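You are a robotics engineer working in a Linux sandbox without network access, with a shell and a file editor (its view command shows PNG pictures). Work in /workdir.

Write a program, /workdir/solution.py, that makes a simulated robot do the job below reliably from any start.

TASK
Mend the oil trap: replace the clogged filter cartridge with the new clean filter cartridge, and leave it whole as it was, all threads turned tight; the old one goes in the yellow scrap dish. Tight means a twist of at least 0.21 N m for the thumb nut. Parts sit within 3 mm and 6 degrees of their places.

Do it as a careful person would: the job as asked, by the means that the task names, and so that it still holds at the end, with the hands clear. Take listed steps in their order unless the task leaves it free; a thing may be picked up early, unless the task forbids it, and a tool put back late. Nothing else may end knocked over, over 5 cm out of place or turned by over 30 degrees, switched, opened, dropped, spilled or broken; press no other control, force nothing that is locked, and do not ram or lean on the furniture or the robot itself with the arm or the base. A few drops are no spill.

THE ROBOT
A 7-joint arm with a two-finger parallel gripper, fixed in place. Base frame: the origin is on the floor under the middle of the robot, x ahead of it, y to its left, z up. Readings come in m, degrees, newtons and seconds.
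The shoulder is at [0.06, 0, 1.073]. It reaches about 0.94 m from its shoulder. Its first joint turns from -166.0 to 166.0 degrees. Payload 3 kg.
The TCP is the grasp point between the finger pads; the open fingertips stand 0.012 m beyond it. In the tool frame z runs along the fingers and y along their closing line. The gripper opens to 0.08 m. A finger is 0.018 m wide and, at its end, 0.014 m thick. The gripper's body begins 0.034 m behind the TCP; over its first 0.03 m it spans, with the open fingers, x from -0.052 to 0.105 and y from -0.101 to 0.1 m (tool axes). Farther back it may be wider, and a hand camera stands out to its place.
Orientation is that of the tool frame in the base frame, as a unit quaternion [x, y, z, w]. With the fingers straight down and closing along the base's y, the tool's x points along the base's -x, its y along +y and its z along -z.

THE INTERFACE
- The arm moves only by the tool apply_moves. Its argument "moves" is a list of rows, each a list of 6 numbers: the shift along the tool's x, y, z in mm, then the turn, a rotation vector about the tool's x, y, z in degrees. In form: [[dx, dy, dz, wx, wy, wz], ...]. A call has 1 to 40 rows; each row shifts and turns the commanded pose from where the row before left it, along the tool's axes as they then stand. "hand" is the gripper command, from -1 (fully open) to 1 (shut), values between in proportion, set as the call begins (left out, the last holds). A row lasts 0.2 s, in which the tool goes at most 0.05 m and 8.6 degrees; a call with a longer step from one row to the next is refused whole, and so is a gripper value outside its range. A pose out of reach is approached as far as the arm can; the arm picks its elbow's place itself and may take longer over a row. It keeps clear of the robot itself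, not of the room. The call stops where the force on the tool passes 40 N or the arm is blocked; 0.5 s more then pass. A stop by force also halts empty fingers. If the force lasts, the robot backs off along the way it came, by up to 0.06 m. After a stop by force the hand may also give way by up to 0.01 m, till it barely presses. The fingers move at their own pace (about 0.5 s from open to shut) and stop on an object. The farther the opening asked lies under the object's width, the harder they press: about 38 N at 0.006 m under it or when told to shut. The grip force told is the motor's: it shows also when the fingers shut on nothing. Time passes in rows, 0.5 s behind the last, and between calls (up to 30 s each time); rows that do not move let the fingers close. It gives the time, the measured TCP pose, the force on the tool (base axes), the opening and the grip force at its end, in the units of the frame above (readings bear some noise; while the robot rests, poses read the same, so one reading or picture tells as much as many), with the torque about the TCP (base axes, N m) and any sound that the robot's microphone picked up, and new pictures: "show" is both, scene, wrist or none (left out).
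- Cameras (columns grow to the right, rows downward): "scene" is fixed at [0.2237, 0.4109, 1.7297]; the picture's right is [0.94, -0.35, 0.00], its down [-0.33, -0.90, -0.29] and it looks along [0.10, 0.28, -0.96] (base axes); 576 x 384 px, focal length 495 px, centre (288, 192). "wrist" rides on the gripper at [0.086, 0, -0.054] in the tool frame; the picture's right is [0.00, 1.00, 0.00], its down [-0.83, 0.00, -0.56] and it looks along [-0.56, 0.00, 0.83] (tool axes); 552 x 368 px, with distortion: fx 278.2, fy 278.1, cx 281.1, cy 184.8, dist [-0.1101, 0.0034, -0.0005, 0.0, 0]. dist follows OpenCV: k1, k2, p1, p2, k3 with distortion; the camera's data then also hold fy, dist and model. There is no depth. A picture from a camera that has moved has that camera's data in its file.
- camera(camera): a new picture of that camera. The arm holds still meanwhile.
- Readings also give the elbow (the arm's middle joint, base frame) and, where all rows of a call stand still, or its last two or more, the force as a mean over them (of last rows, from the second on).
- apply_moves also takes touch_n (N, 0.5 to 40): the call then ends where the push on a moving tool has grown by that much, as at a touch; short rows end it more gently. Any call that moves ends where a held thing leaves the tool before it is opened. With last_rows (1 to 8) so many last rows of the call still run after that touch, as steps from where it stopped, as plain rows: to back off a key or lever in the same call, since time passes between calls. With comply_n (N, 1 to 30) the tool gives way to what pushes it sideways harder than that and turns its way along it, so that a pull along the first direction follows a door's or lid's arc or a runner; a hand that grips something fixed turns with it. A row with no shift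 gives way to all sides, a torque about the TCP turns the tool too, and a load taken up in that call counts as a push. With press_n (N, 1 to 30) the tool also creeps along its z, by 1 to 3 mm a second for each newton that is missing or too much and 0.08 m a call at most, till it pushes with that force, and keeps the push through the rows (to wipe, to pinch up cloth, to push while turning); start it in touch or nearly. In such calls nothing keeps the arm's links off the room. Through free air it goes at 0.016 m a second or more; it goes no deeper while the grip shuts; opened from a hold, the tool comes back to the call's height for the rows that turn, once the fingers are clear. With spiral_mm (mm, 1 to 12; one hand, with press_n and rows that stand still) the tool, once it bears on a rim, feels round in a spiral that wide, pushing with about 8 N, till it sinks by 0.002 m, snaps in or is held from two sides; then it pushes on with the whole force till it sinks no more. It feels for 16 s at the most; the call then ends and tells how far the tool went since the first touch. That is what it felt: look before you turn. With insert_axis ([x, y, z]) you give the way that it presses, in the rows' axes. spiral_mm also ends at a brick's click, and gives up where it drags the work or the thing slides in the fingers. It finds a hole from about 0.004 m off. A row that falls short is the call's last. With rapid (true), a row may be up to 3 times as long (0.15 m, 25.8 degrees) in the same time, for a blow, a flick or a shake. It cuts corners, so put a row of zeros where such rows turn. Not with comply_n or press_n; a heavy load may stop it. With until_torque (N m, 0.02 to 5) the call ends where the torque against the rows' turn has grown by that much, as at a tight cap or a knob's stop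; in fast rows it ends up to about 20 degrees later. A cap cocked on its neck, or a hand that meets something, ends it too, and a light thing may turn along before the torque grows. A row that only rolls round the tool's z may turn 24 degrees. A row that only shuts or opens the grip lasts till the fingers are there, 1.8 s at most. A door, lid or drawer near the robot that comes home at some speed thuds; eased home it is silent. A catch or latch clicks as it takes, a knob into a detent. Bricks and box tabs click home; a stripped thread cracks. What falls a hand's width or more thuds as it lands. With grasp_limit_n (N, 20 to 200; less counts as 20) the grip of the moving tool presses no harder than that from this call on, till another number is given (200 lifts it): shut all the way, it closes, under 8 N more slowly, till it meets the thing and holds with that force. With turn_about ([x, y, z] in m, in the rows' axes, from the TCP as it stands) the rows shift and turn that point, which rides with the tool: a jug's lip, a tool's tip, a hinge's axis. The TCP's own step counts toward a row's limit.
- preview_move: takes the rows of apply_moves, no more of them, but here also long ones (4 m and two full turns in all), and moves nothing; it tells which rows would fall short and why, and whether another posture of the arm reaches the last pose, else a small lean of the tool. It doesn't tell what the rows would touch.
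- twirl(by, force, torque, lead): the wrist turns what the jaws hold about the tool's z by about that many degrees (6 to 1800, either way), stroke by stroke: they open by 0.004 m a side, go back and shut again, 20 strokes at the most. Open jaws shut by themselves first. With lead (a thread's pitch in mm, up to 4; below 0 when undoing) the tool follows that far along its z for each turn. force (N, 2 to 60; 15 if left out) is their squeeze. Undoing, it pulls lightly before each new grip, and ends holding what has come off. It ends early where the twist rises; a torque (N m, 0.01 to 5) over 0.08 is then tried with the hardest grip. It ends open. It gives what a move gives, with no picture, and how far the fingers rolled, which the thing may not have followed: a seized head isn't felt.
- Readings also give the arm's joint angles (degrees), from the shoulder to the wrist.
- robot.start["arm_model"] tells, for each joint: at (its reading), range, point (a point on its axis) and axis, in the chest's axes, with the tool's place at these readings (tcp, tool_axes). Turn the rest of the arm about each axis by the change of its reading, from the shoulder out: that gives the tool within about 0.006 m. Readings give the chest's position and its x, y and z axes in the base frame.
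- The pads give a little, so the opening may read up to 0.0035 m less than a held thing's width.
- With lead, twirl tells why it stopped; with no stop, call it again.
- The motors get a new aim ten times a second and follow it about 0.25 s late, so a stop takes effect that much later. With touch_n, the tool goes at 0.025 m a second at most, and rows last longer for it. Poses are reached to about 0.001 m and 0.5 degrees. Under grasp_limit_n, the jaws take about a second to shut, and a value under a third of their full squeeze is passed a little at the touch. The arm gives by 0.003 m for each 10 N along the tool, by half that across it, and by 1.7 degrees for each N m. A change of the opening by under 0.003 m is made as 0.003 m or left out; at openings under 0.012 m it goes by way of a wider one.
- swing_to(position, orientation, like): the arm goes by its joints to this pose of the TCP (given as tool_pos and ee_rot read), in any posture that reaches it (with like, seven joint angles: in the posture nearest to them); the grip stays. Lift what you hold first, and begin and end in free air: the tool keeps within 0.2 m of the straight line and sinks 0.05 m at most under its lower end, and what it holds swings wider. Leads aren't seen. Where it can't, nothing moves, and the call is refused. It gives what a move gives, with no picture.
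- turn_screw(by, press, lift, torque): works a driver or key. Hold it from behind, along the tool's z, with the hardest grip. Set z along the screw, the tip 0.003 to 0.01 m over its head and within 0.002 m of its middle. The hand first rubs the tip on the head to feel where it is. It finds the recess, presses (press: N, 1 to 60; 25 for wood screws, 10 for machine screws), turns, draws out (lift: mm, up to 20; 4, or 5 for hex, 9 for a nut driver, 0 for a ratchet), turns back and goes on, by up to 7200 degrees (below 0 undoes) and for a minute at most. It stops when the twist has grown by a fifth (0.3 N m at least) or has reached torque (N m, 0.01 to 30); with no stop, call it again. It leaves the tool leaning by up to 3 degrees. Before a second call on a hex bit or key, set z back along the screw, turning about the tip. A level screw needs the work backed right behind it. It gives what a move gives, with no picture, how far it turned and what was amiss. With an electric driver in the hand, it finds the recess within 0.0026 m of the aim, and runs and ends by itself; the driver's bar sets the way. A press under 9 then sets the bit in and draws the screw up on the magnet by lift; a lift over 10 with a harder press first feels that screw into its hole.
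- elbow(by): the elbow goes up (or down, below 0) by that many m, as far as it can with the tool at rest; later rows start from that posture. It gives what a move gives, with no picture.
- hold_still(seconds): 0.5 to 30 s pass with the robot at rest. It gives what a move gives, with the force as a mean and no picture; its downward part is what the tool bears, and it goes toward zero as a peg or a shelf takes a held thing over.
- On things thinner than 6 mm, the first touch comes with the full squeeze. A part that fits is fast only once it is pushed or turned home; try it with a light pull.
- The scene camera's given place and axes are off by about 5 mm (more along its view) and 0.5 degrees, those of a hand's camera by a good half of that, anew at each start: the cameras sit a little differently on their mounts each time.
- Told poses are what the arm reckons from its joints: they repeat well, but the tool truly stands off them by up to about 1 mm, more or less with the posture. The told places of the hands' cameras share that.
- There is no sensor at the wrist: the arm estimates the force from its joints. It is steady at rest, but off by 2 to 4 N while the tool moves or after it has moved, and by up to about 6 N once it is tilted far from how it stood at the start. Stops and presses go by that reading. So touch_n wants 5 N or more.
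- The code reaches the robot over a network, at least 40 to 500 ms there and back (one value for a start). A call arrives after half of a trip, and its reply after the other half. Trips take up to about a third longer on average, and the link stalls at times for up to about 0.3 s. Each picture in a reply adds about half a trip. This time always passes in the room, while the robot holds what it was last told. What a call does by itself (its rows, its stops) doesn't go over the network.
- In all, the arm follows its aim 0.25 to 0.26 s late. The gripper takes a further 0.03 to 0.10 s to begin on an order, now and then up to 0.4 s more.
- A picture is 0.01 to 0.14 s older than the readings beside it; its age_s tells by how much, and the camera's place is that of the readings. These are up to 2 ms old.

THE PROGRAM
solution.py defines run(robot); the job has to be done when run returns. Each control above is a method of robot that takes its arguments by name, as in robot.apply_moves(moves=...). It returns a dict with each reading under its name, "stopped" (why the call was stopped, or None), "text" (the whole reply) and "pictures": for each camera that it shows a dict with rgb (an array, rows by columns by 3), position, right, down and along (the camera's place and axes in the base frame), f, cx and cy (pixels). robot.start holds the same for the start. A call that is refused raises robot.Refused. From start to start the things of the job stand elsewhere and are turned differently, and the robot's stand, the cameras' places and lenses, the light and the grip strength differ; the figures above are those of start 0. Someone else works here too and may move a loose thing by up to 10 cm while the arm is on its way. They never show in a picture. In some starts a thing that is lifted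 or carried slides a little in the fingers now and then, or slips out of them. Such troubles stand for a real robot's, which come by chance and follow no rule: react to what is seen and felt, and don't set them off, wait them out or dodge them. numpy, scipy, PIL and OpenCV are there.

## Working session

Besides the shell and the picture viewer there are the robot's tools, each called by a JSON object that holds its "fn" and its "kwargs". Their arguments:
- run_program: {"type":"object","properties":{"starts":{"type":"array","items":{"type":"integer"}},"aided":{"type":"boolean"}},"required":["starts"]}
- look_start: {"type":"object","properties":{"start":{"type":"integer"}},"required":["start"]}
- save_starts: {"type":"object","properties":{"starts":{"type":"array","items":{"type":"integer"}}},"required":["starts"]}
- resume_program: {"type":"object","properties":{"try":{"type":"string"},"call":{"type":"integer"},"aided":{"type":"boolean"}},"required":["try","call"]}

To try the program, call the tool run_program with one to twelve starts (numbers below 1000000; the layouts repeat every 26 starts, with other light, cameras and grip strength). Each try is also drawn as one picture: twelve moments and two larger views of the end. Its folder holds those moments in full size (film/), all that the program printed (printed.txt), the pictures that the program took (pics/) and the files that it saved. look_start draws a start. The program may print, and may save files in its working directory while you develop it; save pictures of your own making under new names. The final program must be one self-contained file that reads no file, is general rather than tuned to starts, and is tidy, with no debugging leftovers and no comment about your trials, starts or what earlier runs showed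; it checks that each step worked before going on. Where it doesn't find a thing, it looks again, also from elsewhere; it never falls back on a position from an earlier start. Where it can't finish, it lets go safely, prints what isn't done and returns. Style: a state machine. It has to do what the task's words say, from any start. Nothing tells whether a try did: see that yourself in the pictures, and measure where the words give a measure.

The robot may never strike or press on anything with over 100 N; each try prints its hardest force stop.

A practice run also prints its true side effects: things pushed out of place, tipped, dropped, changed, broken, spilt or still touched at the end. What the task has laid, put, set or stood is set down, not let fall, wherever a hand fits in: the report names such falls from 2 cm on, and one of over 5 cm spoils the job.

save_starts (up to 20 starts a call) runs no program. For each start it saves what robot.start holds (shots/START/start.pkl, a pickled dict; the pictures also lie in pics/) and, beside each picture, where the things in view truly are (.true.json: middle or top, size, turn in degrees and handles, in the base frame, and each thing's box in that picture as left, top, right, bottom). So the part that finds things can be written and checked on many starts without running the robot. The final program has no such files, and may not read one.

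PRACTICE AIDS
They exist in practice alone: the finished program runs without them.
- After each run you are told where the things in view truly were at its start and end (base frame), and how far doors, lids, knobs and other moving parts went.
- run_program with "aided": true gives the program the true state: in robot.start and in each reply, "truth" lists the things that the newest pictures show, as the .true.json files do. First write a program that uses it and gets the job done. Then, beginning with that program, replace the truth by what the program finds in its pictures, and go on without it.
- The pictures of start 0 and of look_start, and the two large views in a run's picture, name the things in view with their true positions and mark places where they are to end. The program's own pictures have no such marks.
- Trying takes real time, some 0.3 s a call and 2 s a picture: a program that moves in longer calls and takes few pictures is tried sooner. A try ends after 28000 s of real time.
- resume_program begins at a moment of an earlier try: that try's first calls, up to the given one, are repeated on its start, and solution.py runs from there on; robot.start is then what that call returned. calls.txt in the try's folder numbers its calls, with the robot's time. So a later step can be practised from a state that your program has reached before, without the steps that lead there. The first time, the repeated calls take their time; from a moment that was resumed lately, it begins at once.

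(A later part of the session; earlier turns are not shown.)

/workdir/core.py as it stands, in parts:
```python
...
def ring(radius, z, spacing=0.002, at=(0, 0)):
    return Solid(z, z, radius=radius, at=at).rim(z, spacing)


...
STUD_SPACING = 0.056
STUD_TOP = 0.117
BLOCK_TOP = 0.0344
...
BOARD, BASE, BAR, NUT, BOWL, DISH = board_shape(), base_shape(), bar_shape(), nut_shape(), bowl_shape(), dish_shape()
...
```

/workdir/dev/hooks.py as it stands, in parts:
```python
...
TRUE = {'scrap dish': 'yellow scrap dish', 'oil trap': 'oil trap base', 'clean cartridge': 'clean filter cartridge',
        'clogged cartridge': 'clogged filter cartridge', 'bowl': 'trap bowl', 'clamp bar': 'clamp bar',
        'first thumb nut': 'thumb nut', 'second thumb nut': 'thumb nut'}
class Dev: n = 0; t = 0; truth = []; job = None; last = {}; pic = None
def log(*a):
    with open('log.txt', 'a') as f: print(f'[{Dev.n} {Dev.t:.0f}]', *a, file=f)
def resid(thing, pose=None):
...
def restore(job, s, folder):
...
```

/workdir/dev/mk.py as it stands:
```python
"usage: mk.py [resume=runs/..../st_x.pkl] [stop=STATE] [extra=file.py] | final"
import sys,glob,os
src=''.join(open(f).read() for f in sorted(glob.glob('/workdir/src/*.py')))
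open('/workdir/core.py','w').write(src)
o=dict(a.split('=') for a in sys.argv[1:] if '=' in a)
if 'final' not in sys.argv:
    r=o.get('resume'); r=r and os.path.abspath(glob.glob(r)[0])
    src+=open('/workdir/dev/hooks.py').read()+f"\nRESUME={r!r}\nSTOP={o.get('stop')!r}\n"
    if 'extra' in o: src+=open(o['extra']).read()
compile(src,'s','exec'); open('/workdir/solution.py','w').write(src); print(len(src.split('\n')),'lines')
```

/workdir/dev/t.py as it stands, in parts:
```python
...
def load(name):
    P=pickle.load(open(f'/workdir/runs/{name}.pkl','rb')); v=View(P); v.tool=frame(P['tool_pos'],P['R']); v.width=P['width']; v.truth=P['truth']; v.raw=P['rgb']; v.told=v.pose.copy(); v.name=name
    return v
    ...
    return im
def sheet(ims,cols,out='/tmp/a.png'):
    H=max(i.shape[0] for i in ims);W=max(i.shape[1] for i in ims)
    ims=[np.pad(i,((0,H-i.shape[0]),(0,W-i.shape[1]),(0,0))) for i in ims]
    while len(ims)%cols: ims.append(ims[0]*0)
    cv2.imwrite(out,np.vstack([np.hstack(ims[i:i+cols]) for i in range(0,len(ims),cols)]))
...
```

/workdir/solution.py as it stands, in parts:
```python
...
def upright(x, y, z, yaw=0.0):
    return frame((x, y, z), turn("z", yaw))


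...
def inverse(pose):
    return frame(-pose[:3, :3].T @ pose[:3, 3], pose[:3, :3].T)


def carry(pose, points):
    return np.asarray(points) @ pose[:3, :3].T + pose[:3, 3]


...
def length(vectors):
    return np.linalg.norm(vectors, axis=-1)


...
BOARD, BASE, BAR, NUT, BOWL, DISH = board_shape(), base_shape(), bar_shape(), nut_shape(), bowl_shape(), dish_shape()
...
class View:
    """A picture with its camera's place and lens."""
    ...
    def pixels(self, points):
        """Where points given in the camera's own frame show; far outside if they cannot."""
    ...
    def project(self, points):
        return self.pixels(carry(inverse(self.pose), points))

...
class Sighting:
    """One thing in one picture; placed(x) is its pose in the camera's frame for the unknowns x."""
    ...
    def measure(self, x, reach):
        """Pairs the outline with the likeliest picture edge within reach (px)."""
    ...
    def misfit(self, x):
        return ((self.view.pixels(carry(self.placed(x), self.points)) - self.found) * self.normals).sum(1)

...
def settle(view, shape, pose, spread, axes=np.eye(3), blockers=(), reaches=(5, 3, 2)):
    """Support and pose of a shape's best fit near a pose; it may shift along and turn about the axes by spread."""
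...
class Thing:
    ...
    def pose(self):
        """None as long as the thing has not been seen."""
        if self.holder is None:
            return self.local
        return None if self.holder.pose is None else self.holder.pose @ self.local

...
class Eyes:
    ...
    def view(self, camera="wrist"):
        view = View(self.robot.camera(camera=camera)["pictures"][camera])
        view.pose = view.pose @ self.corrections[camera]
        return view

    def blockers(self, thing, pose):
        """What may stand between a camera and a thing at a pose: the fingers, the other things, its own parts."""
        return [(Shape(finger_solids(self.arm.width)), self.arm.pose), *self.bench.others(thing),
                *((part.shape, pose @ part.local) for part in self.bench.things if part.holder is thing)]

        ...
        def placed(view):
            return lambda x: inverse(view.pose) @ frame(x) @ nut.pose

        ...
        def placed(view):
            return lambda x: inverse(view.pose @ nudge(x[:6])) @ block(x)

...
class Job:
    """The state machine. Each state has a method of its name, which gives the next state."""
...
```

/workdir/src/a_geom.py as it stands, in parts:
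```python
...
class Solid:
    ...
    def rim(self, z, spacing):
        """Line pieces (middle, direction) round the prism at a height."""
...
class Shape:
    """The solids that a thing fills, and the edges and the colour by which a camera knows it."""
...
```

{"fn": "run_program", "kwargs": {"starts": [3,1,8,13], "aided": true}}

```text
start 3: the program ran to its end; ended at 84 s after 49 calls; force stops 0; side effects: none; picture: runs/020_start3/film.png
truly, at the start (base frame, m): oil trap base middle [0.285, 0.557, 0.787], turned -1.0 degrees; clean filter cartridge middle [0.468, 0.573, 0.753], turned 62.0 degrees; trap bowl middle [0.285, 0.557, 0.788], turned -1.0 degrees; clamp bar middle [0.285, 0.557, 0.827], turned -1.0 degrees; thumb nut middle [0.229, 0.558, 0.84], turned -1.0 degrees; thumb nut middle [0.341, 0.556, 0.84], turned -1.0 degrees; clogged filter cartridge middle [0.285, 0.557, 0.78], turned -1.0 degrees; yellow scrap dish top [0.18, 0.689, 0.732], turned 2.0 degrees
truly, at the end (base frame, m): oil trap base middle [0.285, 0.557, 0.787], turned -1.0 degrees; clean filter cartridge middle [0.468, 0.573, 0.753], turned 62.0 degrees; trap bowl middle [0.285, 0.557, 0.788], turned -1.0 degrees; clamp bar middle [0.285, 0.557, 0.827], turned -1.0 degrees; thumb nut middle [0.229, 0.558, 0.84], turned -1.0 degrees; thumb nut middle [0.341, 0.556, 0.84], turned -1.0 degrees; clogged filter cartridge middle [0.285, 0.557, 0.78], turned -1.0 degrees; yellow scrap dish top [0.18, 0.689, 0.732], turned 2.0 degrees; scrap dish middle [0.18, 0.689, 0.74], turned 2.0 degrees; parts board middle [0.372, 0.615, 0.727], turned 2.0 degrees; purple face towel middle [-0.076, 0.7, 0.743], its own corners [[-0.154, 0.628, 0.728],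 [0.003, 0.622, 0.739], [-0.005, 0.764, 0.753], [-0.132, 0.716, 0.763]], 29% lying open; white towel dish middle [-0.075, 0.7, 0.74], turned 0.0 degrees; oil trap leaflet middle [0.323, 0.915, 0.853], turned 2.0 degrees
Trying to take off the thumb nuts: the first thumb nut does not show on its stud.
Trying to take off the thumb nuts: the first thumb nut does not show on its stud.
Trying to take off the thumb nuts: the first thumb nut does not show on its stud.
Trying to take off the thumb nuts: the first thumb nut does not show on its stud.
Not done: take off the thumb nuts; take off the clamp bar; take off the bowl; put the clogged cartridge in the scrap dish; fit the clean cartridge; fit the bowl; fit the clamp bar; screw on the thumb nuts; tighten the thumb nuts; put the trap back; check the work.
calls 49 sim 84s real 87s cpu 12s

start 1: the program did not end by itself; ended at 414 s after 191 calls; force stops 0; side effects: trap filter is still touched; picture: runs/020_start1/film.png
truly, at the start (base frame, m): oil trap base middle [0.685, 0.271, 0.787], turned -97.0 degrees; clean filter cartridge middle [0.577, 0.132, 0.753], turned 123.0 degrees; trap bowl middle [0.685, 0.271, 0.788], turned -97.0 degrees; clamp bar middle [0.685, 0.271, 0.827], turned -97.0 degrees; thumb nut middle [0.692, 0.326, 0.84], turned -97.0 degrees; thumb nut middle [0.678, 0.215, 0.84], turned -97.0 degrees; clogged filter cartridge middle [0.685, 0.271, 0.78], turned -97.0 degrees; yellow scrap dish top [0.683, 0.445, 0.732], turned -88.0 degrees
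truly, at the end (base frame, m): oil trap base middle [0.684, 0.272, 0.787], turned -95.0 degrees; clean filter cartridge middle [0.683, 0.27, 0.807], turned 112.0 degrees; trap bowl middle [0.559, 0.335, 0.761], turned -85.0 degrees; clamp bar middle [0.678, 0.094, 0.734], turned -150.0 degrees; thumb nut middle [0.498, 0.193, 0.735], turned 136.0 degrees; thumb nut middle [0.488, 0.273, 0.735], turned 155.0 degrees; clogged filter cartridge middle [0.682, 0.444, 0.757], turned -83.0 degrees; yellow scrap dish top [0.683, 0.446, 0.732], turned -88.0 degrees; parts board middle [0.609, 0.254, 0.727], turned -88.0 degrees; scrap dish middle [0.683, 0.446, 0.74], turned -88.0 degrees; oil trap leaflet middle [0.913, 0.213, 0.853], turned -86.0 degrees; yellow toner plug middle [0.642, -0.084, 0.726], turned 90.0 degrees; yellow toner plug middle [0.702, -0.106, 0.726], turned 90.0 degrees; purple toner plug middle [0.642, -0.127, 0.726], turned 90.0 degrees; yellow toner lead middle [0.843, -0.094, 0.722]; purple face towel middle [0.7, 0.676, 0.743], its own corners [[0.628, 0.754, 0.728], [0.622, 0.597, 0.739], [0.764, 0.605, 0.753], [0.716, 0.732, 0.763]], 29% lying open
Trying to take off the thumb nuts: the first thumb nut does not show on its stud.

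start 8: the program did not end by itself; ended at 384 s after 204 calls; force stops 0; side effects: trap filter is still touched; picture: runs/020_start8/film.png
truly, at the start (base frame, m): oil trap base middle [0.288, 0.678, 0.787], turned -50.0 degrees; clean filter cartridge middle [0.176, 0.634, 0.753], turned -81.0 degrees; trap bowl middle [0.288, 0.678, 0.788], turned -50.0 degrees; clamp bar middle [0.288, 0.678, 0.827], turned -50.0 degrees; thumb nut middle [0.252, 0.721, 0.84], turned -50.0 degrees; thumb nut middle [0.323, 0.635, 0.84], turned -50.0 degrees; clogged filter cartridge middle [0.288, 0.678, 0.78], turned -50.0 degrees; yellow scrap dish top [0.094, 0.747, 0.732], turned 129.0 degrees; red toner plug middle [0.503, 0.405, 0.726], turned 135.0 degrees; purple toner plug middle [0.473, 0.435, 0.726], turned 135.0 degrees; orange toner plug middle [0.533, 0.375, 0.726], turned 135.0 degrees; yellow toner plug middle [0.443, 0.465, 0.726], turned 135.0 degrees; blue toner plug middle [0.563, 0.345, 0.726], turned 135.0 degrees; purple toner plug middle [0.53, 0.462, 0.726], turned 135.0 degrees; red toner plug middle [0.56, 0.432, 0.726], turned 135.0 degrees; green toner plug middle [0.593, 0.315, 0.726], turned 135.0 degrees
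truly, at the end (base frame, m): oil trap base middle [0.287, 0.679, 0.787], turned -53.0 degrees; clean filter cartridge middle [0.289, 0.677, 0.805], turned -89.0 degrees; trap bowl middle [0.175, 0.535, 0.761], turned -47.0 degrees; clamp bar middle [0.344, 0.509, 0.734], turned 45.0 degrees; thumb nut middle [0.424, 0.596, 0.735], turned -18.0 degrees; thumb nut middle [0.255, 0.426, 0.735], turned 176.0 degrees; clogged filter cartridge middle [0.094, 0.748, 0.757], turned -38.0 degrees; yellow scrap dish top [0.094, 0.747, 0.732], turned 129.0 degrees; parts board middle [0.195, 0.667, 0.727], turned -47.0 degrees; oil trap leaflet middle [0.402, 0.86, 0.853], turned -46.0 degrees; scrap dish middle [0.094, 0.747, 0.74], turned 129.0 degrees; yellow toner plug middle [0.5, 0.492, 0.726], turned 135.0 degrees; yellow toner lead middle [0.592, 0.601, 0.722]; purple toner plug middle [0.53, 0.462, 0.726], turned 135.0 degrees; purple toner lead middle [0.622, 0.57, 0.722]; red toner plug middle [0.56, 0.432, 0.726], turned 135.0 degrees
Trying to take off the thumb nuts: the first thumb nut does not show on its stud.
Trying to take off the thumb nuts: the first thumb nut does not show on its stud.

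start 13: the program did not end by itself; ended at 351 s after 192 calls; force stops 0; side effects: trap filter is still touched; picture: runs/020_start13/film.png
truly, at the start (base frame, m): oil trap base middle [0.456, 0.605, 0.787], turned -7.0 degrees; clean filter cartridge middle [0.607, 0.562, 0.753], turned 125.0 degrees; trap bowl middle [0.456, 0.605, 0.788], turned -7.0 degrees; clamp bar middle [0.456, 0.605, 0.827], turned -7.0 degrees; thumb nut middle [0.401, 0.612, 0.84], turned -7.0 degrees; thumb nut middle [0.512, 0.598, 0.84], turned -7.0 degrees; clogged filter cartridge middle [0.456, 0.605, 0.78], turned -7.0 degrees; yellow scrap dish top [0.251, 0.696, 0.732], turned -4.0 degrees; purple face towel middle [-0.026, 0.7, 0.743], its own corners [[-0.104, 0.628, 0.728], [0.053, 0.622, 0.739], [0.045, 0.764, 0.753], [-0.082, 0.716, 0.763]], 29% lying open; white towel dish middle [-0.025, 0.7, 0.74], turned 0.0 degrees
truly, at the end (base frame, m): oil trap base middle [0.455, 0.606, 0.787], turned -7.0 degrees; clean filter cartridge middle [0.455, 0.605, 0.807], turned 155.0 degrees; trap bowl middle [0.334, 0.512, 0.761], turned -2.0 degrees; clamp bar middle [0.494, 0.484, 0.734], turned 165.0 degrees; thumb nut middle [0.632, 0.464, 0.735], turned 163.0 degrees; thumb nut middle [0.214, 0.504, 0.735], turned -100.0 degrees; clogged filter cartridge middle [0.25, 0.695, 0.757], turned 10.0 degrees; parts board middle [0.434, 0.602, 0.727], turned -4.0 degrees; scrap dish middle [0.251, 0.696, 0.74], turned -4.0 degrees; yellow toner plug middle [0.734, 0.642, 0.726], turned -180.0 degrees; oil trap leaflet middle [0.398, 0.92, 0.853], turned 3.0 degrees; yellow toner plug middle [0.756, 0.702, 0.726], turned 180.0 degrees; purple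 toner plug middle [0.777, 0.642, 0.726], turned -180.0 degrees; purple toner plug middle [0.798, 0.702, 0.726], turned 180.0 degrees; red toner plug middle [0.819, 0.642, 0.726], turned -180.0 degrees; yellow toner lead middle [0.744, 0.843, 0.722]
```

```bash
cd /workdir && grep -v '^\[[0-9 ]*\]   \.' runs/020_start13/log.txt | cut -c1-230; tail -8 runs/020_start13/log.txt | cut -c1-300; tail -3 runs/020_start13/calls.txt; cat runs/020_start13/printed.txt; tail -3 runs/020_start1/log.txt | cut -c1-300;  tail -3 runs/020_start8/log.txt | cut -c1-300
```

```text
[0 0] ===== SURVEY
[2 1] spot oil trap 0.90 [0.96, 0.9] err [ 3.1 11.1 -0.5] tilt 0.0/0 dyaw -0.6 (1.9s)
[2 1] spot scrap dish 1.05 [1.05] err [ 2.9 11.2  0. ] tilt 0.0/None dyaw -0.6 (1.4s)
[2 1] spot clean cartridge 1.12 [1.12] err [ 3.1  9.8 -0. ] tilt 0.0/0 (2.1s)
[2 1] ===== CALIBRATE
[5 13] spot oil trap 1.07 [1.07] err [-2.9 -2.5  0.1] tilt 0.0/0 dyaw -0.7 (0.4s)
[8 18] spot oil trap 1.05 [1.05] err [ 3.8 -0.4 -0.2] tilt 0.0/0 dyaw -0.5 (0.3s)
[10 22] spot oil trap 1.03 [1.03] err [-0.9  4.1  0.5] tilt 0.0/0 dyaw -0.7 (0.4s)
[10 22] calibrate True [2.0, 0.53, 1.74, -0.32, 0.24, 0.08] err [-0.1  0.4 -0.5] tilt 0.0/0 dyaw -0.6 (0.2s)
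[10 22] ===== READY_CARTRIDGE
[10 22] ===== BRING_TRAP_NEAR
[10 22] ===== UNDO_NUTS
[13 25] spot oil trap 1.06 [1.06] err [-0.3  0.1 -0.5] tilt 0.0/0 dyaw -0.6 (0.2s)
[20 33] gauge first thumb nut height 0.00 err [-0.7  0.9  1. ] tilt 0.0/0 yaw -7.0 (0.4s)
[31 54] gauge first thumb nut height 2.12 err [-0.  -0.4  0.1] tilt 0.0/0 yaw -7.0 (0.5s)
[42 75] gauge first thumb nut height 4.53 err [-0.3  0.9  0.5] tilt 0.0/0 yaw -7.0 (0.5s)
[55 98] gauge first thumb nut height 7.23 err [ 0.2 -0.   0.2] tilt 0.0/0 yaw -6.0 (0.5s)
[60 108] see_held first thumb nut True [0.87, 0.88] err [-1.  -0.3  0.3] tilt 0.2/0 yaw 163.0 tool-err [-0.7  0.7 -0.3] local [-0.8  0.3 15.7] (0.6s)
[63 118] lower first thumb nut above -0.1 err [-0.1 -0.1 -0.6] tilt 0.1/0 yaw 163.0 tool-err [-0.   0.1  0.6] local [-0.8  0.3 15.7] (0.0s)
[67 122] spot first thumb nut 0.98 [0.98] err [0.5 0.3 0.5] tilt 0.0/0 yaw 162.0 (0.1s)
[67 122] let_go first thumb nut err [0.5 0.3 0.5] tilt 0.0/0 yaw 162.0 (0.1s)
[70 125] spot oil trap 1.08 [1.08] err [-0.1  0.6 -0.5] tilt 0.0/0 dyaw -0.3 (0.2s)
[78 134] gauge second thumb nut height 0.00 err [0.4 0.6 0.5] tilt 0.0/0 yaw -7.0 (0.4s)
[88 155] gauge second thumb nut height 2.39 err [ 0.1  0.6 -0.1] tilt 0.0/0 yaw -6.0 (0.5s)
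[99 176] gauge second thumb nut height 4.80 err [-0.9  0.4  0.3] tilt 0.0/0 yaw -5.0 (0.5s)
[111 198] gauge second thumb nut height 7.64 err [-0.7  0.6  0.1] tilt 0.0/0 yaw -4.0 (0.5s)
[116 209] see_held second thumb nut True [0.69, 0.71] err [-0.6 -1.1  0.1] tilt 0.8/0 yaw -101.0 tool-err [-1.3  0.1 -0.1] local [-0.7  0.  15.3] (0.7s)
[119 218] lower second thumb nut above -0.3 err [-0.1 -1.1 -0.8] tilt 0.3/1 yaw -100.0 tool-err [-0.9  0.5  0.8] local [-0.7  0.  15.3] (0.0s)
[122 221] spot second thumb nut 1.03 [1.03] err [-0.1 -0.3  0.5] tilt 0.0/0 yaw -100.0 (0.1s)
[122 221] let_go second thumb nut err [-0.1 -0.3  0.5] tilt 0.0/0 yaw -100.0 (0.1s)
[122 221] ===== LIFT_BAR
[126 225] spot oil trap 1.06 [1.06] err [-0.6 -0.  -0.5] tilt 0.0/0 dyaw -0.3 (0.1s)
[130 231] clasp clamp bar w 0.0254 err [-0.7  0.5  0. ] tilt 0.0/0 dyaw -0.3 tool-err [-0.7 -0.4  0. ] local [ 0.  -0.  14.1] (0.0s)
[134 244] see_held clamp bar True [0.91, 0.67] err [0.3 0.5 0.5] tilt 0.4/1 dyaw -0.3 tool-err [-0.1  0.6 -0.5] local [-0.3  0.4 13.4] (0.4s)
[136 252] lower clamp bar above 0.5 err [0.5 0.1 0.5] tilt 0.4/1 dyaw -0.3 tool-err [-0.4  0.2 -0.5] local [-0.3  0.4 13.4] (0.0s)
[139 255] spot clamp bar 1.01 [1.01] err [-0.3 -0.3  0. ] tilt 0.0/0 dyaw -0.4 (0.2s)
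[139 255] let_go clamp bar err [-0.3 -0.3  0. ] tilt 0.0/0 dyaw -0.4 (0.2s)
[139 255] ===== LIFT_BOWL
[143 259] spot oil trap 1.07 [1.07] err [ 0.  -0.3 -0.5] tilt 0.0/0 dyaw -0.3 (0.2s)
[147 267] clasp bowl w 0.0571 err [-0.4  0.4 -0. ] tilt 0.0/0 tool-err [ 0.1  0.5 -0. ] local [ 0.1  0.  50.6] (0.0s)
[151 273] see_held bowl True [0.81, 0.92] err [ 3.8  3.1 -5.9] tilt 3.1/0 tool-err [-4.9  0.2  5.9] local [-3.1  0.1 56.8] (0.6s)
[153 275] see_held bowl True [0.76, 0.91] err [ 1.7  1.9 -1.6] tilt 2.0/3 tool-err [-2.5  0.5  1.7] local [-0.4 -0.1 51.7] (0.5s)
[155 284] lower bowl above 0.5 err [ 3.1  2.2 -0.5] tilt 0.3/3 tool-err [-3.8 -0.1  0.8] local [-0.4 -0.1 51.7] (0.0s)
[159 288] spot bowl 0.00 [0.54, 0.54] err [-0.3  1.3  0. ] tilt 0.0/0 (1.2s)
[163 294] spot bowl 0.86 [0.86] err [ 0.3  0.4 -0. ] tilt 0.0/0 (0.2s)
[163 294] seek bowl err [ 0.3  0.4 -0. ] tilt 0.0/0 (0.2s)
[163 294] let_go bowl err [ 0.3  0.4 -0. ] tilt 0.0/0 (1.4s)
[163 294] ===== SCRAP_CLOGGED
[166 298] spot oil trap 1.08 [1.08] err [-0.2 -0.2 -0.5] tilt 0.0/0 dyaw -0.3 (0.2s)
[169 305] clasp clogged cartridge w 0.0374 err [-0.2 -0.2  0. ] tilt 0.0/0 tool-err [ 0.3 -0.1 -0. ] local [ 0.9  0.1 42.7] (0.0s)
[173 313] see_held clogged cartridge True [1.16, 1.17] err [ 0.5  1.  -0.5] tilt 0.9/0 tool-err [-1.   0.3  0.5] local [-0.1  0.4 43.8] (0.7s)
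[173 313] spot scrap dish 1.07 [1.07] err [-0.6 -0.2 -0. ] tilt 0.0/None dyaw -0.4 (0.1s)
[175 322] lower clogged cartridge above -1.0 err [-0.6  0.6 -1. ] tilt 0.4/0 tool-err [-0.1  0.8  1. ] local [-0.1  0.4 43.8] (0.0s)
[178 325] spot clogged cartridge 1.25 [1.25] err [-0.   0.4 -0. ] tilt 0.0/0 (0.3s)
[178 325] let_go clogged cartridge err [-0.   0.4 -0. ] tilt 0.0/0 (0.3s)
[178 325] ===== FIT_CLEAN
[181 330] spot clean cartridge 1.41 [1.41] err [-0.3  0.3 -0. ] tilt 0.0/0 (0.5s)
[185 340] clasp clean cartridge w 0.0378 err [0.3 0.3 0. ] tilt 0.0/1 tool-err [-0.2 -0.3 -0. ] local [ 0.3 -0.1 41.5] (0.0s)
[188 344] see_held clean cartridge True [1.08, 1.08] err [-0.6  0.5 -0.8] tilt 0.8/1 tool-err [-0.8  0.1  0.8] local [-0.6  0.4 41.4] (0.6s)
[188 344] spot oil trap 1.09 [1.09] err [-0.5 -0.1 -0.5] tilt 0.0/0 dyaw -0.2 (0.1s)
[192 351] see_held clean cartridge True [1.04, 1.05] err [-1.   0.5 -0.5] tilt 0.2/1 tool-err [-1.   0.4  0.5] local [-0.5  0.5 41.4] (0.7s)
[186 343]   . apply 12 [ -98.7  121.2 -140.2   -0.2   -0.1  -31.1] {} -> [453.8 605.8 910. ] F [1.9, -0.4, 0.2] w 0.0378 []
[187 344]   . apply 1 [ 0.5 -0.8  0.5  0.2  0.   0. ] {} -> [456.1 606.3 909.6] F [1.4, -0.6, 0.7] w 0.0378 []
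[188 344] see_held clean cartridge True [1.08, 1.08] err [-0.6  0.5 -0.8] tilt 0.8/1 tool-err [-0.8  0.1  0.8] local [-0.6  0.4 41.4] (0.6s)
[188 344] spot oil trap 1.09 [1.09] err [-0.5 -0.1 -0.5] tilt 0.0/0 dyaw -0.2 (0.1s)
[189 346]   . apply 1 [ 0.4 -0.1 -0.   0.3  0.4  0. ] {} -> [456.1 606.1 909.9] F [1.4, -0.6, 0.5] w 0.0378 []
[190 346]   . apply 1 [-0.4  1.1  0.4 -0.1  0.1 -0.2] {} -> [455.6 605.5 910.3] F [1.3, -0.6, 0.6] w 0.0378 []
[191 351]   . apply 19 [-0.3  0.3 87.1  0.  -0.   0. ] {'touch_n': 11} -> [455.4 605.4 822.9] F [1.1, -1.4, -0.2] w 0.0378 []
[192 351] see_held clean cartridge True [1.04, 1.05] err [-1.   0.5 -0.5] tilt 0.2/1 tool-err [-1.   0.4  0.5] local [-0.5  0.5 41.4] (0.7s)
190 346.5 s apply_moves
191 350.9 s apply_moves
192 350.9 s camera
[189 409]   . apply 1 [ 1.   0.1  0.  -0.   0.4 -0. ] {} -> [683.1 269.  909.5] F [0.9, 0.1, 1.1] w 0.038 []
[190 413]   . apply 19 [-0.9  0.2 87.1 -0.   0.  -0. ] {'touch_n': 11} -> [682.7 268.7 823. ] F [-0.3, -0.2, 0.4] w 0.038 []
[191 413] see_held clean cartridge True [1.03, 1.03] err [ 0.3 -0.8 -0. ] tilt 0.2/0 tool-err [ 0.4 -0.7  0.1] local [-1.1 -0.1 41. ] (0.7s)
[202 380]   . apply 1 [-1.  -0.9  0.  -0.3  0.3 -0. ] {} -> [287.5 679.8 909.7] F [-0.4, -0.7, 2.0] w 0.038 []
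[203 384]   . apply 19 [-0.3  0.1 87.3 -0.   0.   0. ] {'touch_n': 11} -> [288.9 679.  821.6] F [0.4, -0.6, 0.4] w 0.038 []
[204 384] see_held clean cartridge True [0.92, 0.92] err [-1.   1.4 -0.1] tilt 0.3/1 tool-err [-1.3  1.1  0.1] local [ 0.5  0.8 41.7] (0.6s)
```

```bash
cd /workdir && cat > dev/r.py <<'EOF'
"offline replay: J,v = at('020_start3', 18)"
import sys,os,subprocess; sys.path.insert(0,'/workdir/dev')
import pickle,glob,json,time,numpy as np,cv2
src=''.join(open(f).read() for f in sorted(glob.glob('/workdir/src/*.py')))+open('/workdir/dev/hooks.py').read()
exec(compile(src,'prog','exec'),globals())
print=_print
np.set_printoptions(precision=2,suppress=True,linewidth=200)
class FakeRobot:
    start=dict(tool_pos=[0,0,1],ee_rot=[0,1,0,0],width=0.08)
    class Refused(Exception): pass
def at(run,n):
    d=f'/workdir/runs/{run}'; s=pickle.load(open(f'{d}/v_{n:03d}.pkl','rb')); J=Dev.job=Job(FakeRobot()); restore(J,s,d); Dev.truth=s['truth']
    P=json.load(open(f"{d}/pics/{n:03d}_{s['camera']}.json")); P['rgb']=cv2.imread(f"{d}/pics/{n:03d}_{s['camera']}.png")[:,:,::-1]
    v=View(P); v.raw=P['rgb']; v.told=v.pose.copy(); v.pose=v.pose@J.eyes.corrections[s['camera']]; v.truth=s['truth']
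    return J,v
def views(run): return sorted(int(os.path.basename(f)[2:-4]) for f in glob.glob(f'/workdir/runs/{run}/v_*.pkl'))
def true_pose(thing):
    ts=[t for t in Dev.truth if t['name']==TRUE[thing.name]]
    if not ts: return None
    t=min(ts,key=lambda t:length(thing.middle-t.get('centre',t.get('top'))))
    return upright(*(np.array(t['centre'])-thing.shape.middle),t['yaw'])
def draw(sightings,x,scale=3,im=None):
    v=sightings[0].view
    if im is None: im=cv2.resize(v.raw[:,:,::-1].copy(),None,fx=scale,fy=scale,interpolation=cv2.INTER_CUBIC)
    for s in sightings:
        m=s.misfit(x); px=s.view.pixels(carry(s.placed(x),s.points))
        for p,e,t in zip(px,m,s.trust):
            cv2.circle(im,tuple(int(round(c*16)) for c in (p+0.5)*scale-0.5),16,(0,255,0) if abs(e)<0.7 and t>0.4 else (0,255,255) if abs(e)<1.5 and t>0.2 else (0,0,255),-1,cv2.LINE_AA,4)
    return im
def overlay(v,shape,pose,bl=(),scale=3,im=None):
    I=inverse(v.pose); s=Sighting(v,shape,lambda x:I@pose,[(a,I@b) for a,b in bl]); s.measure(0,2)
    return draw([s],0,scale,im=im)
def cut(im,v,p,r=70,scale=3):
    c=np.clip(v.project(np.array(p)),r,[v.rgb.shape[1]-r,v.rgb.shape[0]-r]).astype(int)
    return im[(c[1]-r)*scale:(c[1]+r)*scale,(c[0]-r)*scale:(c[0]+r)*scale]
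def sheet(ims,cols,out='/tmp/a.png'):
    H=max(i.shape[0] for i in ims);W=max(i.shape[1] for i in ims)
    ims=[np.pad(i,((0,H-i.shape[0]),(0,W-i.shape[1]),(0,0))) for i in ims]
    while len(ims)%cols: ims.append(ims[0]*0)
    cv2.imwrite(out,np.vstack([np.hstack(ims[i:i+cols]) for i in range(0,len(ims),cols)]))
EOF
sed -n 12,40p runs/020_start3/log.txt | cut -c1-200; grep -A12 'spot oil trap' runs/020_start13/log.txt | sed -n '/^\[143/,/^\[151/p' | cut -c1-220
cat > /tmp/g1.py <<'EOF'
import sys; sys.path.insert(0,'/workdir/dev')
from r import *
ims=[]
for run in ('020_start3','020_start8','020_start13'):
    vs=views(run)[5:7]
    for n in vs:
        J,v=at(run,n); nut=J.bench.nuts[0]; bl=J.eyes.blockers(nut,nut.pose)
        su,p=settle(v,NUT,nut.pose,(.002,.002,.0005,0,0,0),blockers=bl); print(run,n,su,resid(nut,p))
        ims.append(cut(overlay(v,NUT,p,bl),v,nut.middle,60))
sheet(ims,3)
EOF
python3 /tmp/g1.py
```

```text
[8 20]   . apply 15 [   3.     1.6    0.     0.     0.  -114.6] {} -> [287.6 554.  900.5] F [-0.8, 0.8, 0.2] w 0.0799 []
[9 20] spot oil trap 0.90 [0.9] err [ 1.9  5.5 -0.1] tilt 0.0/0 dyaw -0.2 (0.3s)
[9 20] calibrate True [1.72, 4.06, 3.57, 0.08, -0.23, -0.19] err [ 0.2  0.6 -0.5] tilt 0.0/0 dyaw -0.1 (0.2s)
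[9 20] ===== READY_CARTRIDGE
[9 20] ===== BRING_TRAP_NEAR
[9 20] ===== UNDO_NUTS
[10 22]   . apply 1 [0. 0. 0. 0. 0. 0.] {'hand': -0.18, 'grasp_limit_n': 200} -> [287.1 554.4 900.6] F [-0.1, 0.5, 0.2] w 0.047 []
[11 22]   . apply 2 [-23.7 -53.   20.    0.    0.    4.6] {} -> [229.  558.2 880.5] F [0.6, 0.7, -0.1] w 0.047 []
[12 22] spot oil trap 1.02 [1.02] err [-0.6 -2.9 -0.5] tilt 0.0/0 dyaw -0.0 (0.1s)
[13 24]   . apply 1 [-3.5  1.2  0.   0.   0.  -0. ] {} -> [228.2 554.9 880.1] F [0.2, -0.4, -0.3] w 0.047 []
[14 26]   . apply 8 [ 0.   0.  32.5  0.   0.   0. ] {'touch_n': 11} -> [228.1 555.2 848. ] F [-0.2, -0.2, 0.2] w 0.047 []
[15 27]   . apply 2 [0. 0. 0. 0. 0. 0.] {'hand': 0.0, 'grasp_limit_n': 200} -> [228.1 555.3 848. ] F [-0.3, -0.1, 0.1] w 0.04 []
[17 30]   . apply 11 [  0.   0.   0.   0.   0. 240.] {'hand': 0.0, 'grasp_limit_n': 200} -> [227.9 555.2 847.7] F [0.6, -0.1, -0.2] w 0.04 []
[18 30] PRINT Trying to take off the thumb nuts: the first thumb nut does not show on its stud.
[18 30] ===== RECOVER
[19 32]   . apply 8 [  0.    0.1 -32.4   0.   -0.    0. ] {'touch_n': 22} -> [228.2 555.1 880.6] F [-1.1, 0.5, -0.8] w 0.04 []
[19 32] ===== UNDO_NUTS
[20 33]   . apply 1 [0. 0. 0. 0. 0. 0.] {'hand': -0.18, 'grasp_limit_n': 200} -> [228.2 555.1 880.5] F [-1.1, 0.6, -0.8] w 0.047 []
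[21 40]   . apply 31 [   0.1   -0.2    0.1    0.1    0.2 -240.4] {} -> [228.2 555.  879.9] F [-0.9, 0.0, -0.8] w 0.047 []
[22 41]   . apply 1 [ 0.2  0.1 -0.1  0.2  0.3  0.9] {} -> [228.6 555.  880.3] F [-0.3, 0.2, -0.5] w 0.047 []
[23 41] spot oil trap 1.01 [1.01] err [-0.  -3.3 -0.5] tilt 0.0/0 dyaw -0.1 (0.2s)
[24 42]   . apply 1 [-0.   0.7  0.   0.  -0.   0. ] {} -> [229.2 554.6 880.3] F [-0.2, 0.5, -0.4] w 0.047 []
[25 44]   . apply 8 [ 0.  -0.  32.5  0.   0.   0. ] {'touch_n': 11} -> [229.  554.8 848. ] F [-0.3, -0.3, -0.6] w 0.047 []
[26 45]   . apply 2 [0.  0.  0.  0.  0.  0.1] {'hand': 0.0, 'grasp_limit_n': 200} -> [229.1 554.8 848.1] F [-0.3, -0.2, -0.6] w 0.04 []
[28 48]   . apply 11 [  0.   0.   0.   0.   0. 240.] {'hand': 0.0, 'grasp_limit_n': 200} -> [228.5 554.9 847.9] F [-0.2, 1.2, -0.9] w 0.04 []
[29 48] PRINT Trying to take off the thumb nuts: the first thumb nut does not show on its stud.
[29 48] ===== RECOVER
[30 51]   . apply 8 [  0.1   0.1 -32.2   0.    0.    0. ] {'touch_n': 22} -> [229.2 554.6 880.8] F [0.2, -0.4, -0.7] w 0.04 []
[30 51] ===== UNDO_NUTS
[143 259] spot oil trap 1.07 [1.07] err [ 0.  -0.3 -0.5] tilt 0.0/0 dyaw -0.3 (0.2s)
[144 260]   . apply 1 [-0.4 -0.6  0.  -0.  -0.  -0. ] {} -> [455.4 604.7 879.5] F [0.8, -0.3, -0.3] w 0.0772 []
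[145 261]   . apply 1 [-0.2  1.  -0.5  0.3 -0.   0.2] {} -> [454.8 605.5 881.2] F [0.8, -0.9, -1.2] w 0.0772 []
[146 265]   . apply 17 [ 0. -0. 76.  0.  0. -0.] {'touch_n': 11} -> [455.  605.6 805.6] F [1.1, -0.4, 1.7] w 0.0772 []
[147 267]   . apply 1 [0. 0. 0. 0. 0. 0.] {'hand': 1.0, 'grasp_limit_n': 25} -> [454.6 606.4 805.6] F [0.8, -0.3, 1.3] w 0.0571 []
[147 267] clasp bowl w 0.0571 err [-0.4  0.4 -0. ] tilt 0.0/0 tool-err [ 0.1  0.5 -0. ] local [ 0.1  0.  50.6] (0.0s)
[148 269]   . apply 8 [  0.   0. -30.   0.   0.   0.] {'touch_n': 13} -> [454.7 606.2 835.5] F [1.9, 0.3, -1.5] w 0.0573 []
[149 272]   . apply 10 [152.2  -9.3 -84.7   0.   -0.1  -4.6] {} -> [333.1 514.4 920.7] F [1.5, 0.3, 0.2] w 0.0573 []
[150 273]   . apply 1 [ 0.1 -1.3  2.1  0.1 -0.1 -0.6] {} -> [333.8 513.3 918. ] F [2.0, -0.6, 0.8] w 0.0573 []
[151 273] see_held bowl True [0.81, 0.92] err [ 3.8  3.1 -5.9] tilt 3.1/0 tool-err [-4.9  0.2  5.9] local [-3.1  0.1 56.8] (0.6s)Traceback (most recent call last):
  File "/tmp/g1.py", line 7, in <module>
    J,v=at(run,n); nut=J.bench.nuts[0]; bl=J.eyes.blockers(nut,nut.pose)
        ~~^^^^^^^
  File "/workdir/dev/r.py", line 13, in at
    P=json.load(open(f"{d}/pics/{n:03d}_{s['camera']}.json")); P['rgb']=cv2.imread(f"{d}/pics/{n:03d}_{s['camera']}.png")[:,:,::-1]
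                ~~~~^^^^^^^^^^^^^^^^^^^^^^^^^^^^^^^^^^^^^^^^
FileNotFoundError: [Errno 2] No such file or directory: '/workdir/runs/020_start3/pics/016_wrist.json'
```

View /tmp/a.png

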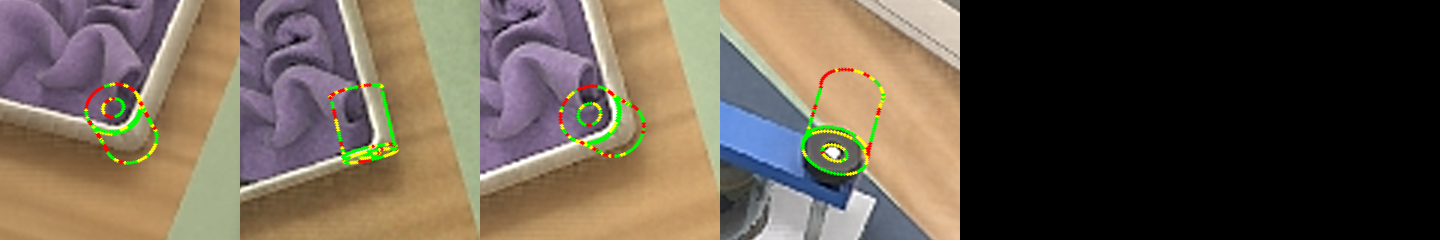

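```bash
cd /workdir && ls runs/020_start3/pics | tr '\n' ' '; echo; ls runs/020_start3/ | tr '\n' ' '; echo; grep camera runs/020_start3/calls.txt | tr '\n' ';'; echo;  ls runs/020_start13/pics | wc -l; grep -c camera runs/020_start13/calls.txt
```

```text
000_scene.json 000_scene.png 000_wrist.json 000_wrist.png 002_scene.json 002_scene.png 006_wrist.json 006_wrist.png 009_wrist.json 009_wrist.png 011_wrist.json 011_wrist.png 015_wrist.json 015_wrist.png 020_wrist.json 020_wrist.png 022_wrist.json 022_wrist.png 029_wrist.json 029_wrist.png 034_wrist.json 034_wrist.png 036_wrist.json 036_wrist.png 042_wrist.json 042_wrist.png 046_wrist.json 046_wrist.png 049_wrist.json 049_wrist.png 054_wrist.json 054_wrist.png 058_wrist.json 058_wrist.png 061_wrist.json 061_wrist.png 
calls.txt film film.png log.txt mat.pkl pics printed.txt solution.py st_000_SURVEY.pkl st_002_CALIBRATE.pkl st_009_BRING_TRAP_NEAR.pkl st_009_READY_CARTRIDGE.pkl st_009_UNDO_NUTS.pkl st_018_RECOVER.pkl st_019_UNDO_NUTS.pkl st_029_RECOVER.pkl st_030_UNDO_NUTS.pkl st_039_RECOVER.pkl st_040_UNDO_NUTS.pkl st_049_GIVE_UP.pkl v_002.pkl v_005.pkl v_007.pkl v_009.pkl v_012.pkl v_016.pkl v_018.pkl v_023.pkl v_027.pkl v_029.pkl v_033.pkl v_037.pkl v_039.pkl v_043.pkl v_047.pkl v_049.pkl 
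2 1.1 s camera;5 11.7 s camera;7 15.8 s camera;9 19.9 s camera;12 22.6 s camera;16 26.8 s camera;18 29.7 s camera;23 41.0 s camera;27 45.4 s camera;29 48.3 s camera;33 58.8 s camera;37 63.1 s camera;39 66.1 s camera;43 76.5 s camera;47 80.9 s camera;49 83.9 s camera;
84
40
```

```bash
cd /workdir && python3 - <<'EOF'
s=open('dev/r.py').read()
a=s.index("    P=json.load"); b=s.index("    v=View(P)")
s=s[:a]+'''    vs=views(run); f=sorted(glob.glob(f'{d}/pics/*.json'),key=lambda f:int(os.path.basename(f).split('_')[0]))[vs.index(n)-len(vs)]
    P=json.load(open(f)); P['rgb']=cv2.imread(f[:-4]+'png')[:,:,::-1]
'''+s[b:]
open('dev/r.py','w').write(s)
EOF
cat > /tmp/g1.py <<'EOF'
import sys; sys.path.insert(0,'/workdir/dev')
from r import *
ims=[]
for n in (5,7,9,12,23):
    J,v=at('020_start3',n); J2,_=at('020_start3',12); v.pose=v.told@J2.eyes.corrections['wrist']; tr=J2.bench.trap; p0=true_pose(tr)
    su,p=settle(v,BASE,p0,(.005,.005,0,0,0,5),blockers=J.eyes.blockers(tr,p0)); print(n,su,resid(tr,p))
    ims.append(overlay(v,BASE,p,J.eyes.blockers(tr,p0),scale=1))
sheet(ims[:4],2)
EOF
python3 /tmp/g1.py; sed -n 1,14p runs/020_start3/log.txt | cut -c1-200; grep -h calibrate runs/020*/log.txt; grep -h 'spot oil' runs/020_start{1,8}/log.txt
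```

```text
5 0.5966607606809803 err [ 0.95  0.48 -0.  ] tilt 0.0/0 dyaw -0.2
7 0.0 err [ 0.96 -0.02  0.  ] tilt 0.0/0 dyaw -0.8
9 0.7547204219364599 err [ 0.19  0.72 -0.  ] tilt 0.0/0 dyaw -0.2
12 0.7400872559745361 err [-0.28  1.27 -0.  ] tilt 0.0/0 dyaw -0.0
23 0.7433531147180844 err [ 0.29  0.24 -0.  ] tilt 0.0/0 dyaw -0.0
[0 0] ===== SURVEY
[1 1]   . hold_ 0  {'seconds': 0.5} -> [ 228.1  375.7 1082.7] F [0.1, 0.0, 0.0] w 0.0799 []
[2 1] spot oil trap 0.94 [0.97, 0.94] err [ 0.1 -8.1 -0.5] tilt 0.0/0 dyaw -0.2 (2.7s)
[2 1] spot scrap dish 1.04 [1.04] err [ 1.  -7.7 -0. ] tilt 0.0/None dyaw -0.5 (1.6s)
[2 1] spot clean cartridge 1.34 [1.34] err [-0.9 -7.6 -0. ] tilt 0.0/0 (1.5s)
[2 1] ===== CALIBRATE
[3 9]   . apply 1 [0. 0. 0. 0. 0. 0.] {'hand': -1.0, 'grasp_limit_n': 200} -> [ 228.1  375.7 1082.7] F [-0.1, 0.0, 0.0] w 0.0799 []
[4 12]   . apply 8 [-67.1 169.4 182.7   0.    0.   -7.7] {} -> [285.3 549.2 899.4] F [0.7, -0.4, -0.4] w 0.0799 []
[5 12] spot oil trap 1.03 [1.03] err [-1.5 -0.9  0.2] tilt 0.0/0 dyaw -0.2 (0.2s)
[6 16]   . apply 16 [  -4.8    3.8    0.     0.     0.  -120.4] {} -> [283.7 556.4 900.3] F [0.1, 1.0, -0.3] w 0.0799 []
[7 16] spot oil trap 1.05 [1.05] err [ 2.1 -2.7 -1. ] tilt 0.0/0 dyaw -0.1 (0.3s)
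[8 20]   . apply 15 [   3.     1.6    0.     0.     0.  -114.6] {} -> [287.6 554.  900.5] F [-0.8, 0.8, 0.2] w 0.0799 []
[9 20] spot oil trap 0.90 [0.9] err [ 1.9  5.5 -0.1] tilt 0.0/0 dyaw -0.2 (0.3s)
[9 20] calibrate True [1.72, 4.06, 3.57, 0.08, -0.23, -0.19] err [ 0.2  0.6 -0.5] tilt 0.0/0 dyaw -0.1 (0.2s)
[9 23] calibrate True [0.52, -1.45, 4.25, -0.17, 0.35, 0.26] err [-0.2 -1.4 -0.5] tilt 0.0/0 dyaw -0.1 (0.2s)
[10 22] calibrate True [2.0, 0.53, 1.74, -0.32, 0.24, 0.08] err [-0.1  0.4 -0.5] tilt 0.0/0 dyaw -0.6 (0.2s)
[9 20] calibrate True [1.72, 4.06, 3.57, 0.08, -0.23, -0.19] err [ 0.2  0.6 -0.5] tilt 0.0/0 dyaw -0.1 (0.2s)
[9 19] calibrate True [1.91, 5.11, 3.74, -0.12, 0.01, -0.05] err [-0.6 -0.3 -0.5] tilt 0.0/0 dyaw -0.2 (0.2s)
[2 1] spot oil trap 0.79 [1.01, 0.79] err [ 4.2 -3.8 -0.5] tilt 0.0/0 dyaw 0.1 (1.5s)
[5 14] spot oil trap 1.03 [1.03] err [-2.8 -2.1  4. ] tilt 0.0/0 dyaw 0.0 (0.4s)
[7 18] spot oil trap 1.06 [1.06] err [ 1.5 -3.3  3.6] tilt 0.0/0 dyaw -0.1 (0.3s)
[9 23] spot oil trap 1.00 [1.0] err [1.  1.2 3.4] tilt 0.0/0 dyaw 0.1 (0.3s)
[13 28] spot oil trap 0.90 [0.9] err [ 5.4 -1.9 -0.5] tilt 0.0/0 dyaw 0.0 (0.2s)
[24 50] spot oil trap 1.01 [1.01] err [-0.4 -1.4 -0.5] tilt 0.0/0 dyaw -0.0 (0.2s)
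[77 165] spot oil trap 1.01 [1.01] err [ 0.3 -1.1 -0.5] tilt 0.0/0 dyaw -0.3 (0.2s)
[133 286] spot oil trap 1.05 [1.05] err [-0.2 -1.  -0.5] tilt 0.0/0 dyaw -0.6 (0.1s)
[149 321] spot oil trap 1.05 [1.05] err [-0.2 -1.  -0.5] tilt 0.0/0 dyaw -0.4 (0.2s)
[164 355] spot oil trap 1.05 [1.05] err [-0.2 -1.2 -0.5] tilt 0.0/0 dyaw -0.5 (0.1s)
[188 406] spot oil trap 1.09 [1.09] err [-0.3 -1.2 -0.5] tilt 0.0/0 dyaw -0.5 (0.1s)
[2 1] spot oil trap 0.75 [0.98, 0.75] err [ 5.7  4.3 -0.5] tilt 0.0/0 dyaw -0.4 (2.0s)
[5 11] spot oil trap 0.99 [0.99] err [-6.9 -3.3 -0.8] tilt 0.0/0 dyaw -0.3 (0.2s)
[7 16] spot oil trap 1.02 [1.02] err [ 5.4 -4.1 -0.1] tilt 0.0/0 dyaw -0.3 (0.2s)
[9 19] spot oil trap 0.98 [0.98] err [ 0.3  6.4 -0.7] tilt 0.0/0 dyaw -0.2 (0.3s)
[13 23] spot oil trap 0.98 [0.98] err [-0.5 -0.1 -0.5] tilt 0.0/0 dyaw -0.1 (0.1s)
[45 84] spot oil trap 0.99 [0.99] err [-0.4  0.2 -0.5] tilt 0.0/0 dyaw 0.3 (0.1s)
[69 126] spot oil trap 1.00 [1.0] err [ 0.3  0.4 -0.5] tilt 0.0/0 dyaw 0.4 (0.1s)
[92 168] spot oil trap 0.98 [0.98] err [ 0.2 -0.1 -0.5] tilt 0.0/0 dyaw 0.4 (0.2s)
[147 270] spot oil trap 1.02 [1.02] err [ 0.1 -0.1 -0.5] tilt 0.0/0 dyaw -0.3 (0.1s)
[162 303] spot oil trap 1.04 [1.04] err [-0.2  0.1 -0.5] tilt 0.0/0 dyaw 0.0 (0.1s)
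[178 334] spot oil trap 1.03 [1.03] err [-0.  -0.2 -0.5] tilt 0.0/0 dyaw -0.3 (0.1s)
[201 378] spot oil trap 1.06 [1.06] err [ 0.3  0.1 -0.5] tilt 0.0/0 dyaw -0.1 (0.1s)
```

View /tmp/a.png

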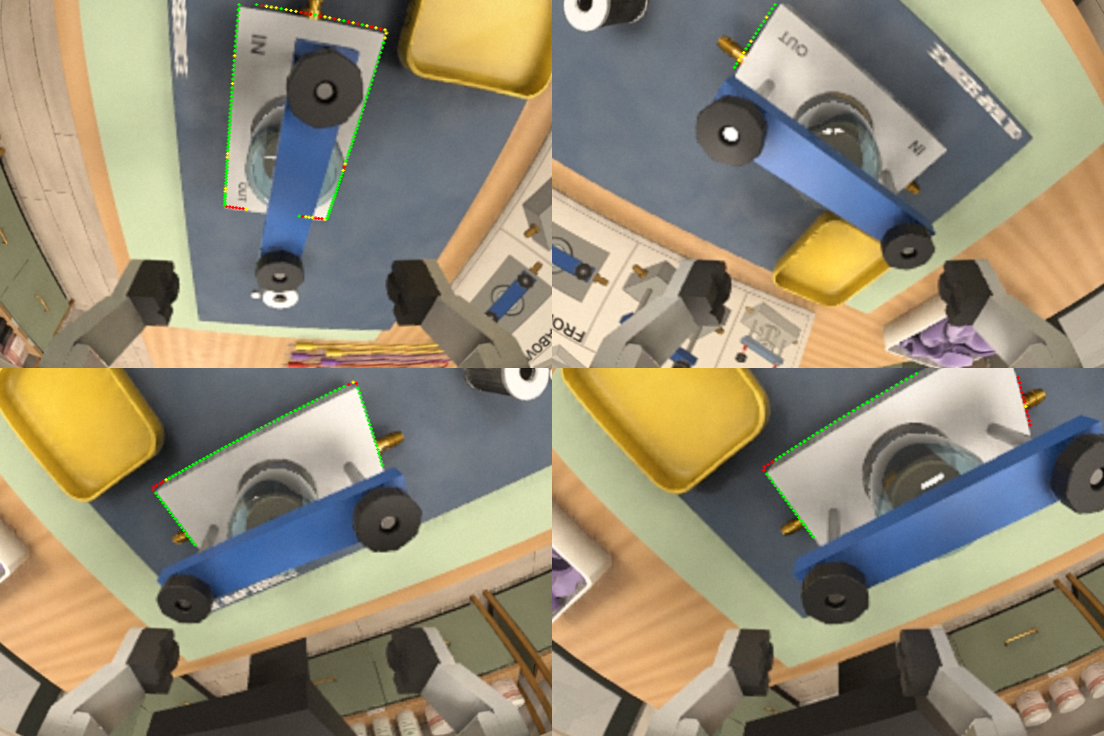

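```bash
cd /workdir && cat > /tmp/g2.py <<'EOF'
import sys; sys.path.insert(0,'/workdir/dev')
from r import *
block=BASE.solids[0]
B2=Shape(BASE.solids,[block.rim(BLOCK_TOP,.003),block.rim(0,.003)]+[ring(.004,STUD_TOP,.001,(s*STUD_SPACING,0)) for s in(-1,1)]+[ring(.0305,BLOCK_TOP,.003)])
ims=[]
for run,ns in (('020_start13',(143,166,188,192)),):
  for n in ns:
    J,v=at(run,n); tr=J.bench.trap; bl=J.eyes.blockers(tr,tr.pose)
    su,p=settle(v,BASE,tr.pose,(.005,.005,0,0,0,5),blockers=bl); print(n,su,resid(tr,p))
    ims.append(overlay(v,B2,p,bl,scale=2)[:500,150:950])
sheet(ims[:4],2)
EOF
python3 /tmp/g2.py
```

```text
143 0.907597646190072 err [ 0.03 -0.32 -0.5 ] tilt 0.0/0 dyaw -0.3
166 0.9168425419422577 err [-0.25 -0.19 -0.5 ] tilt 0.0/0 dyaw -0.3
188 0.9265166057148837 err [-0.46 -0.09 -0.5 ] tilt 0.0/0 dyaw -0.2
192 0.9087682940594888 err [-0.39  0.08 -0.5 ] tilt 0.0/0 dyaw -0.2
```

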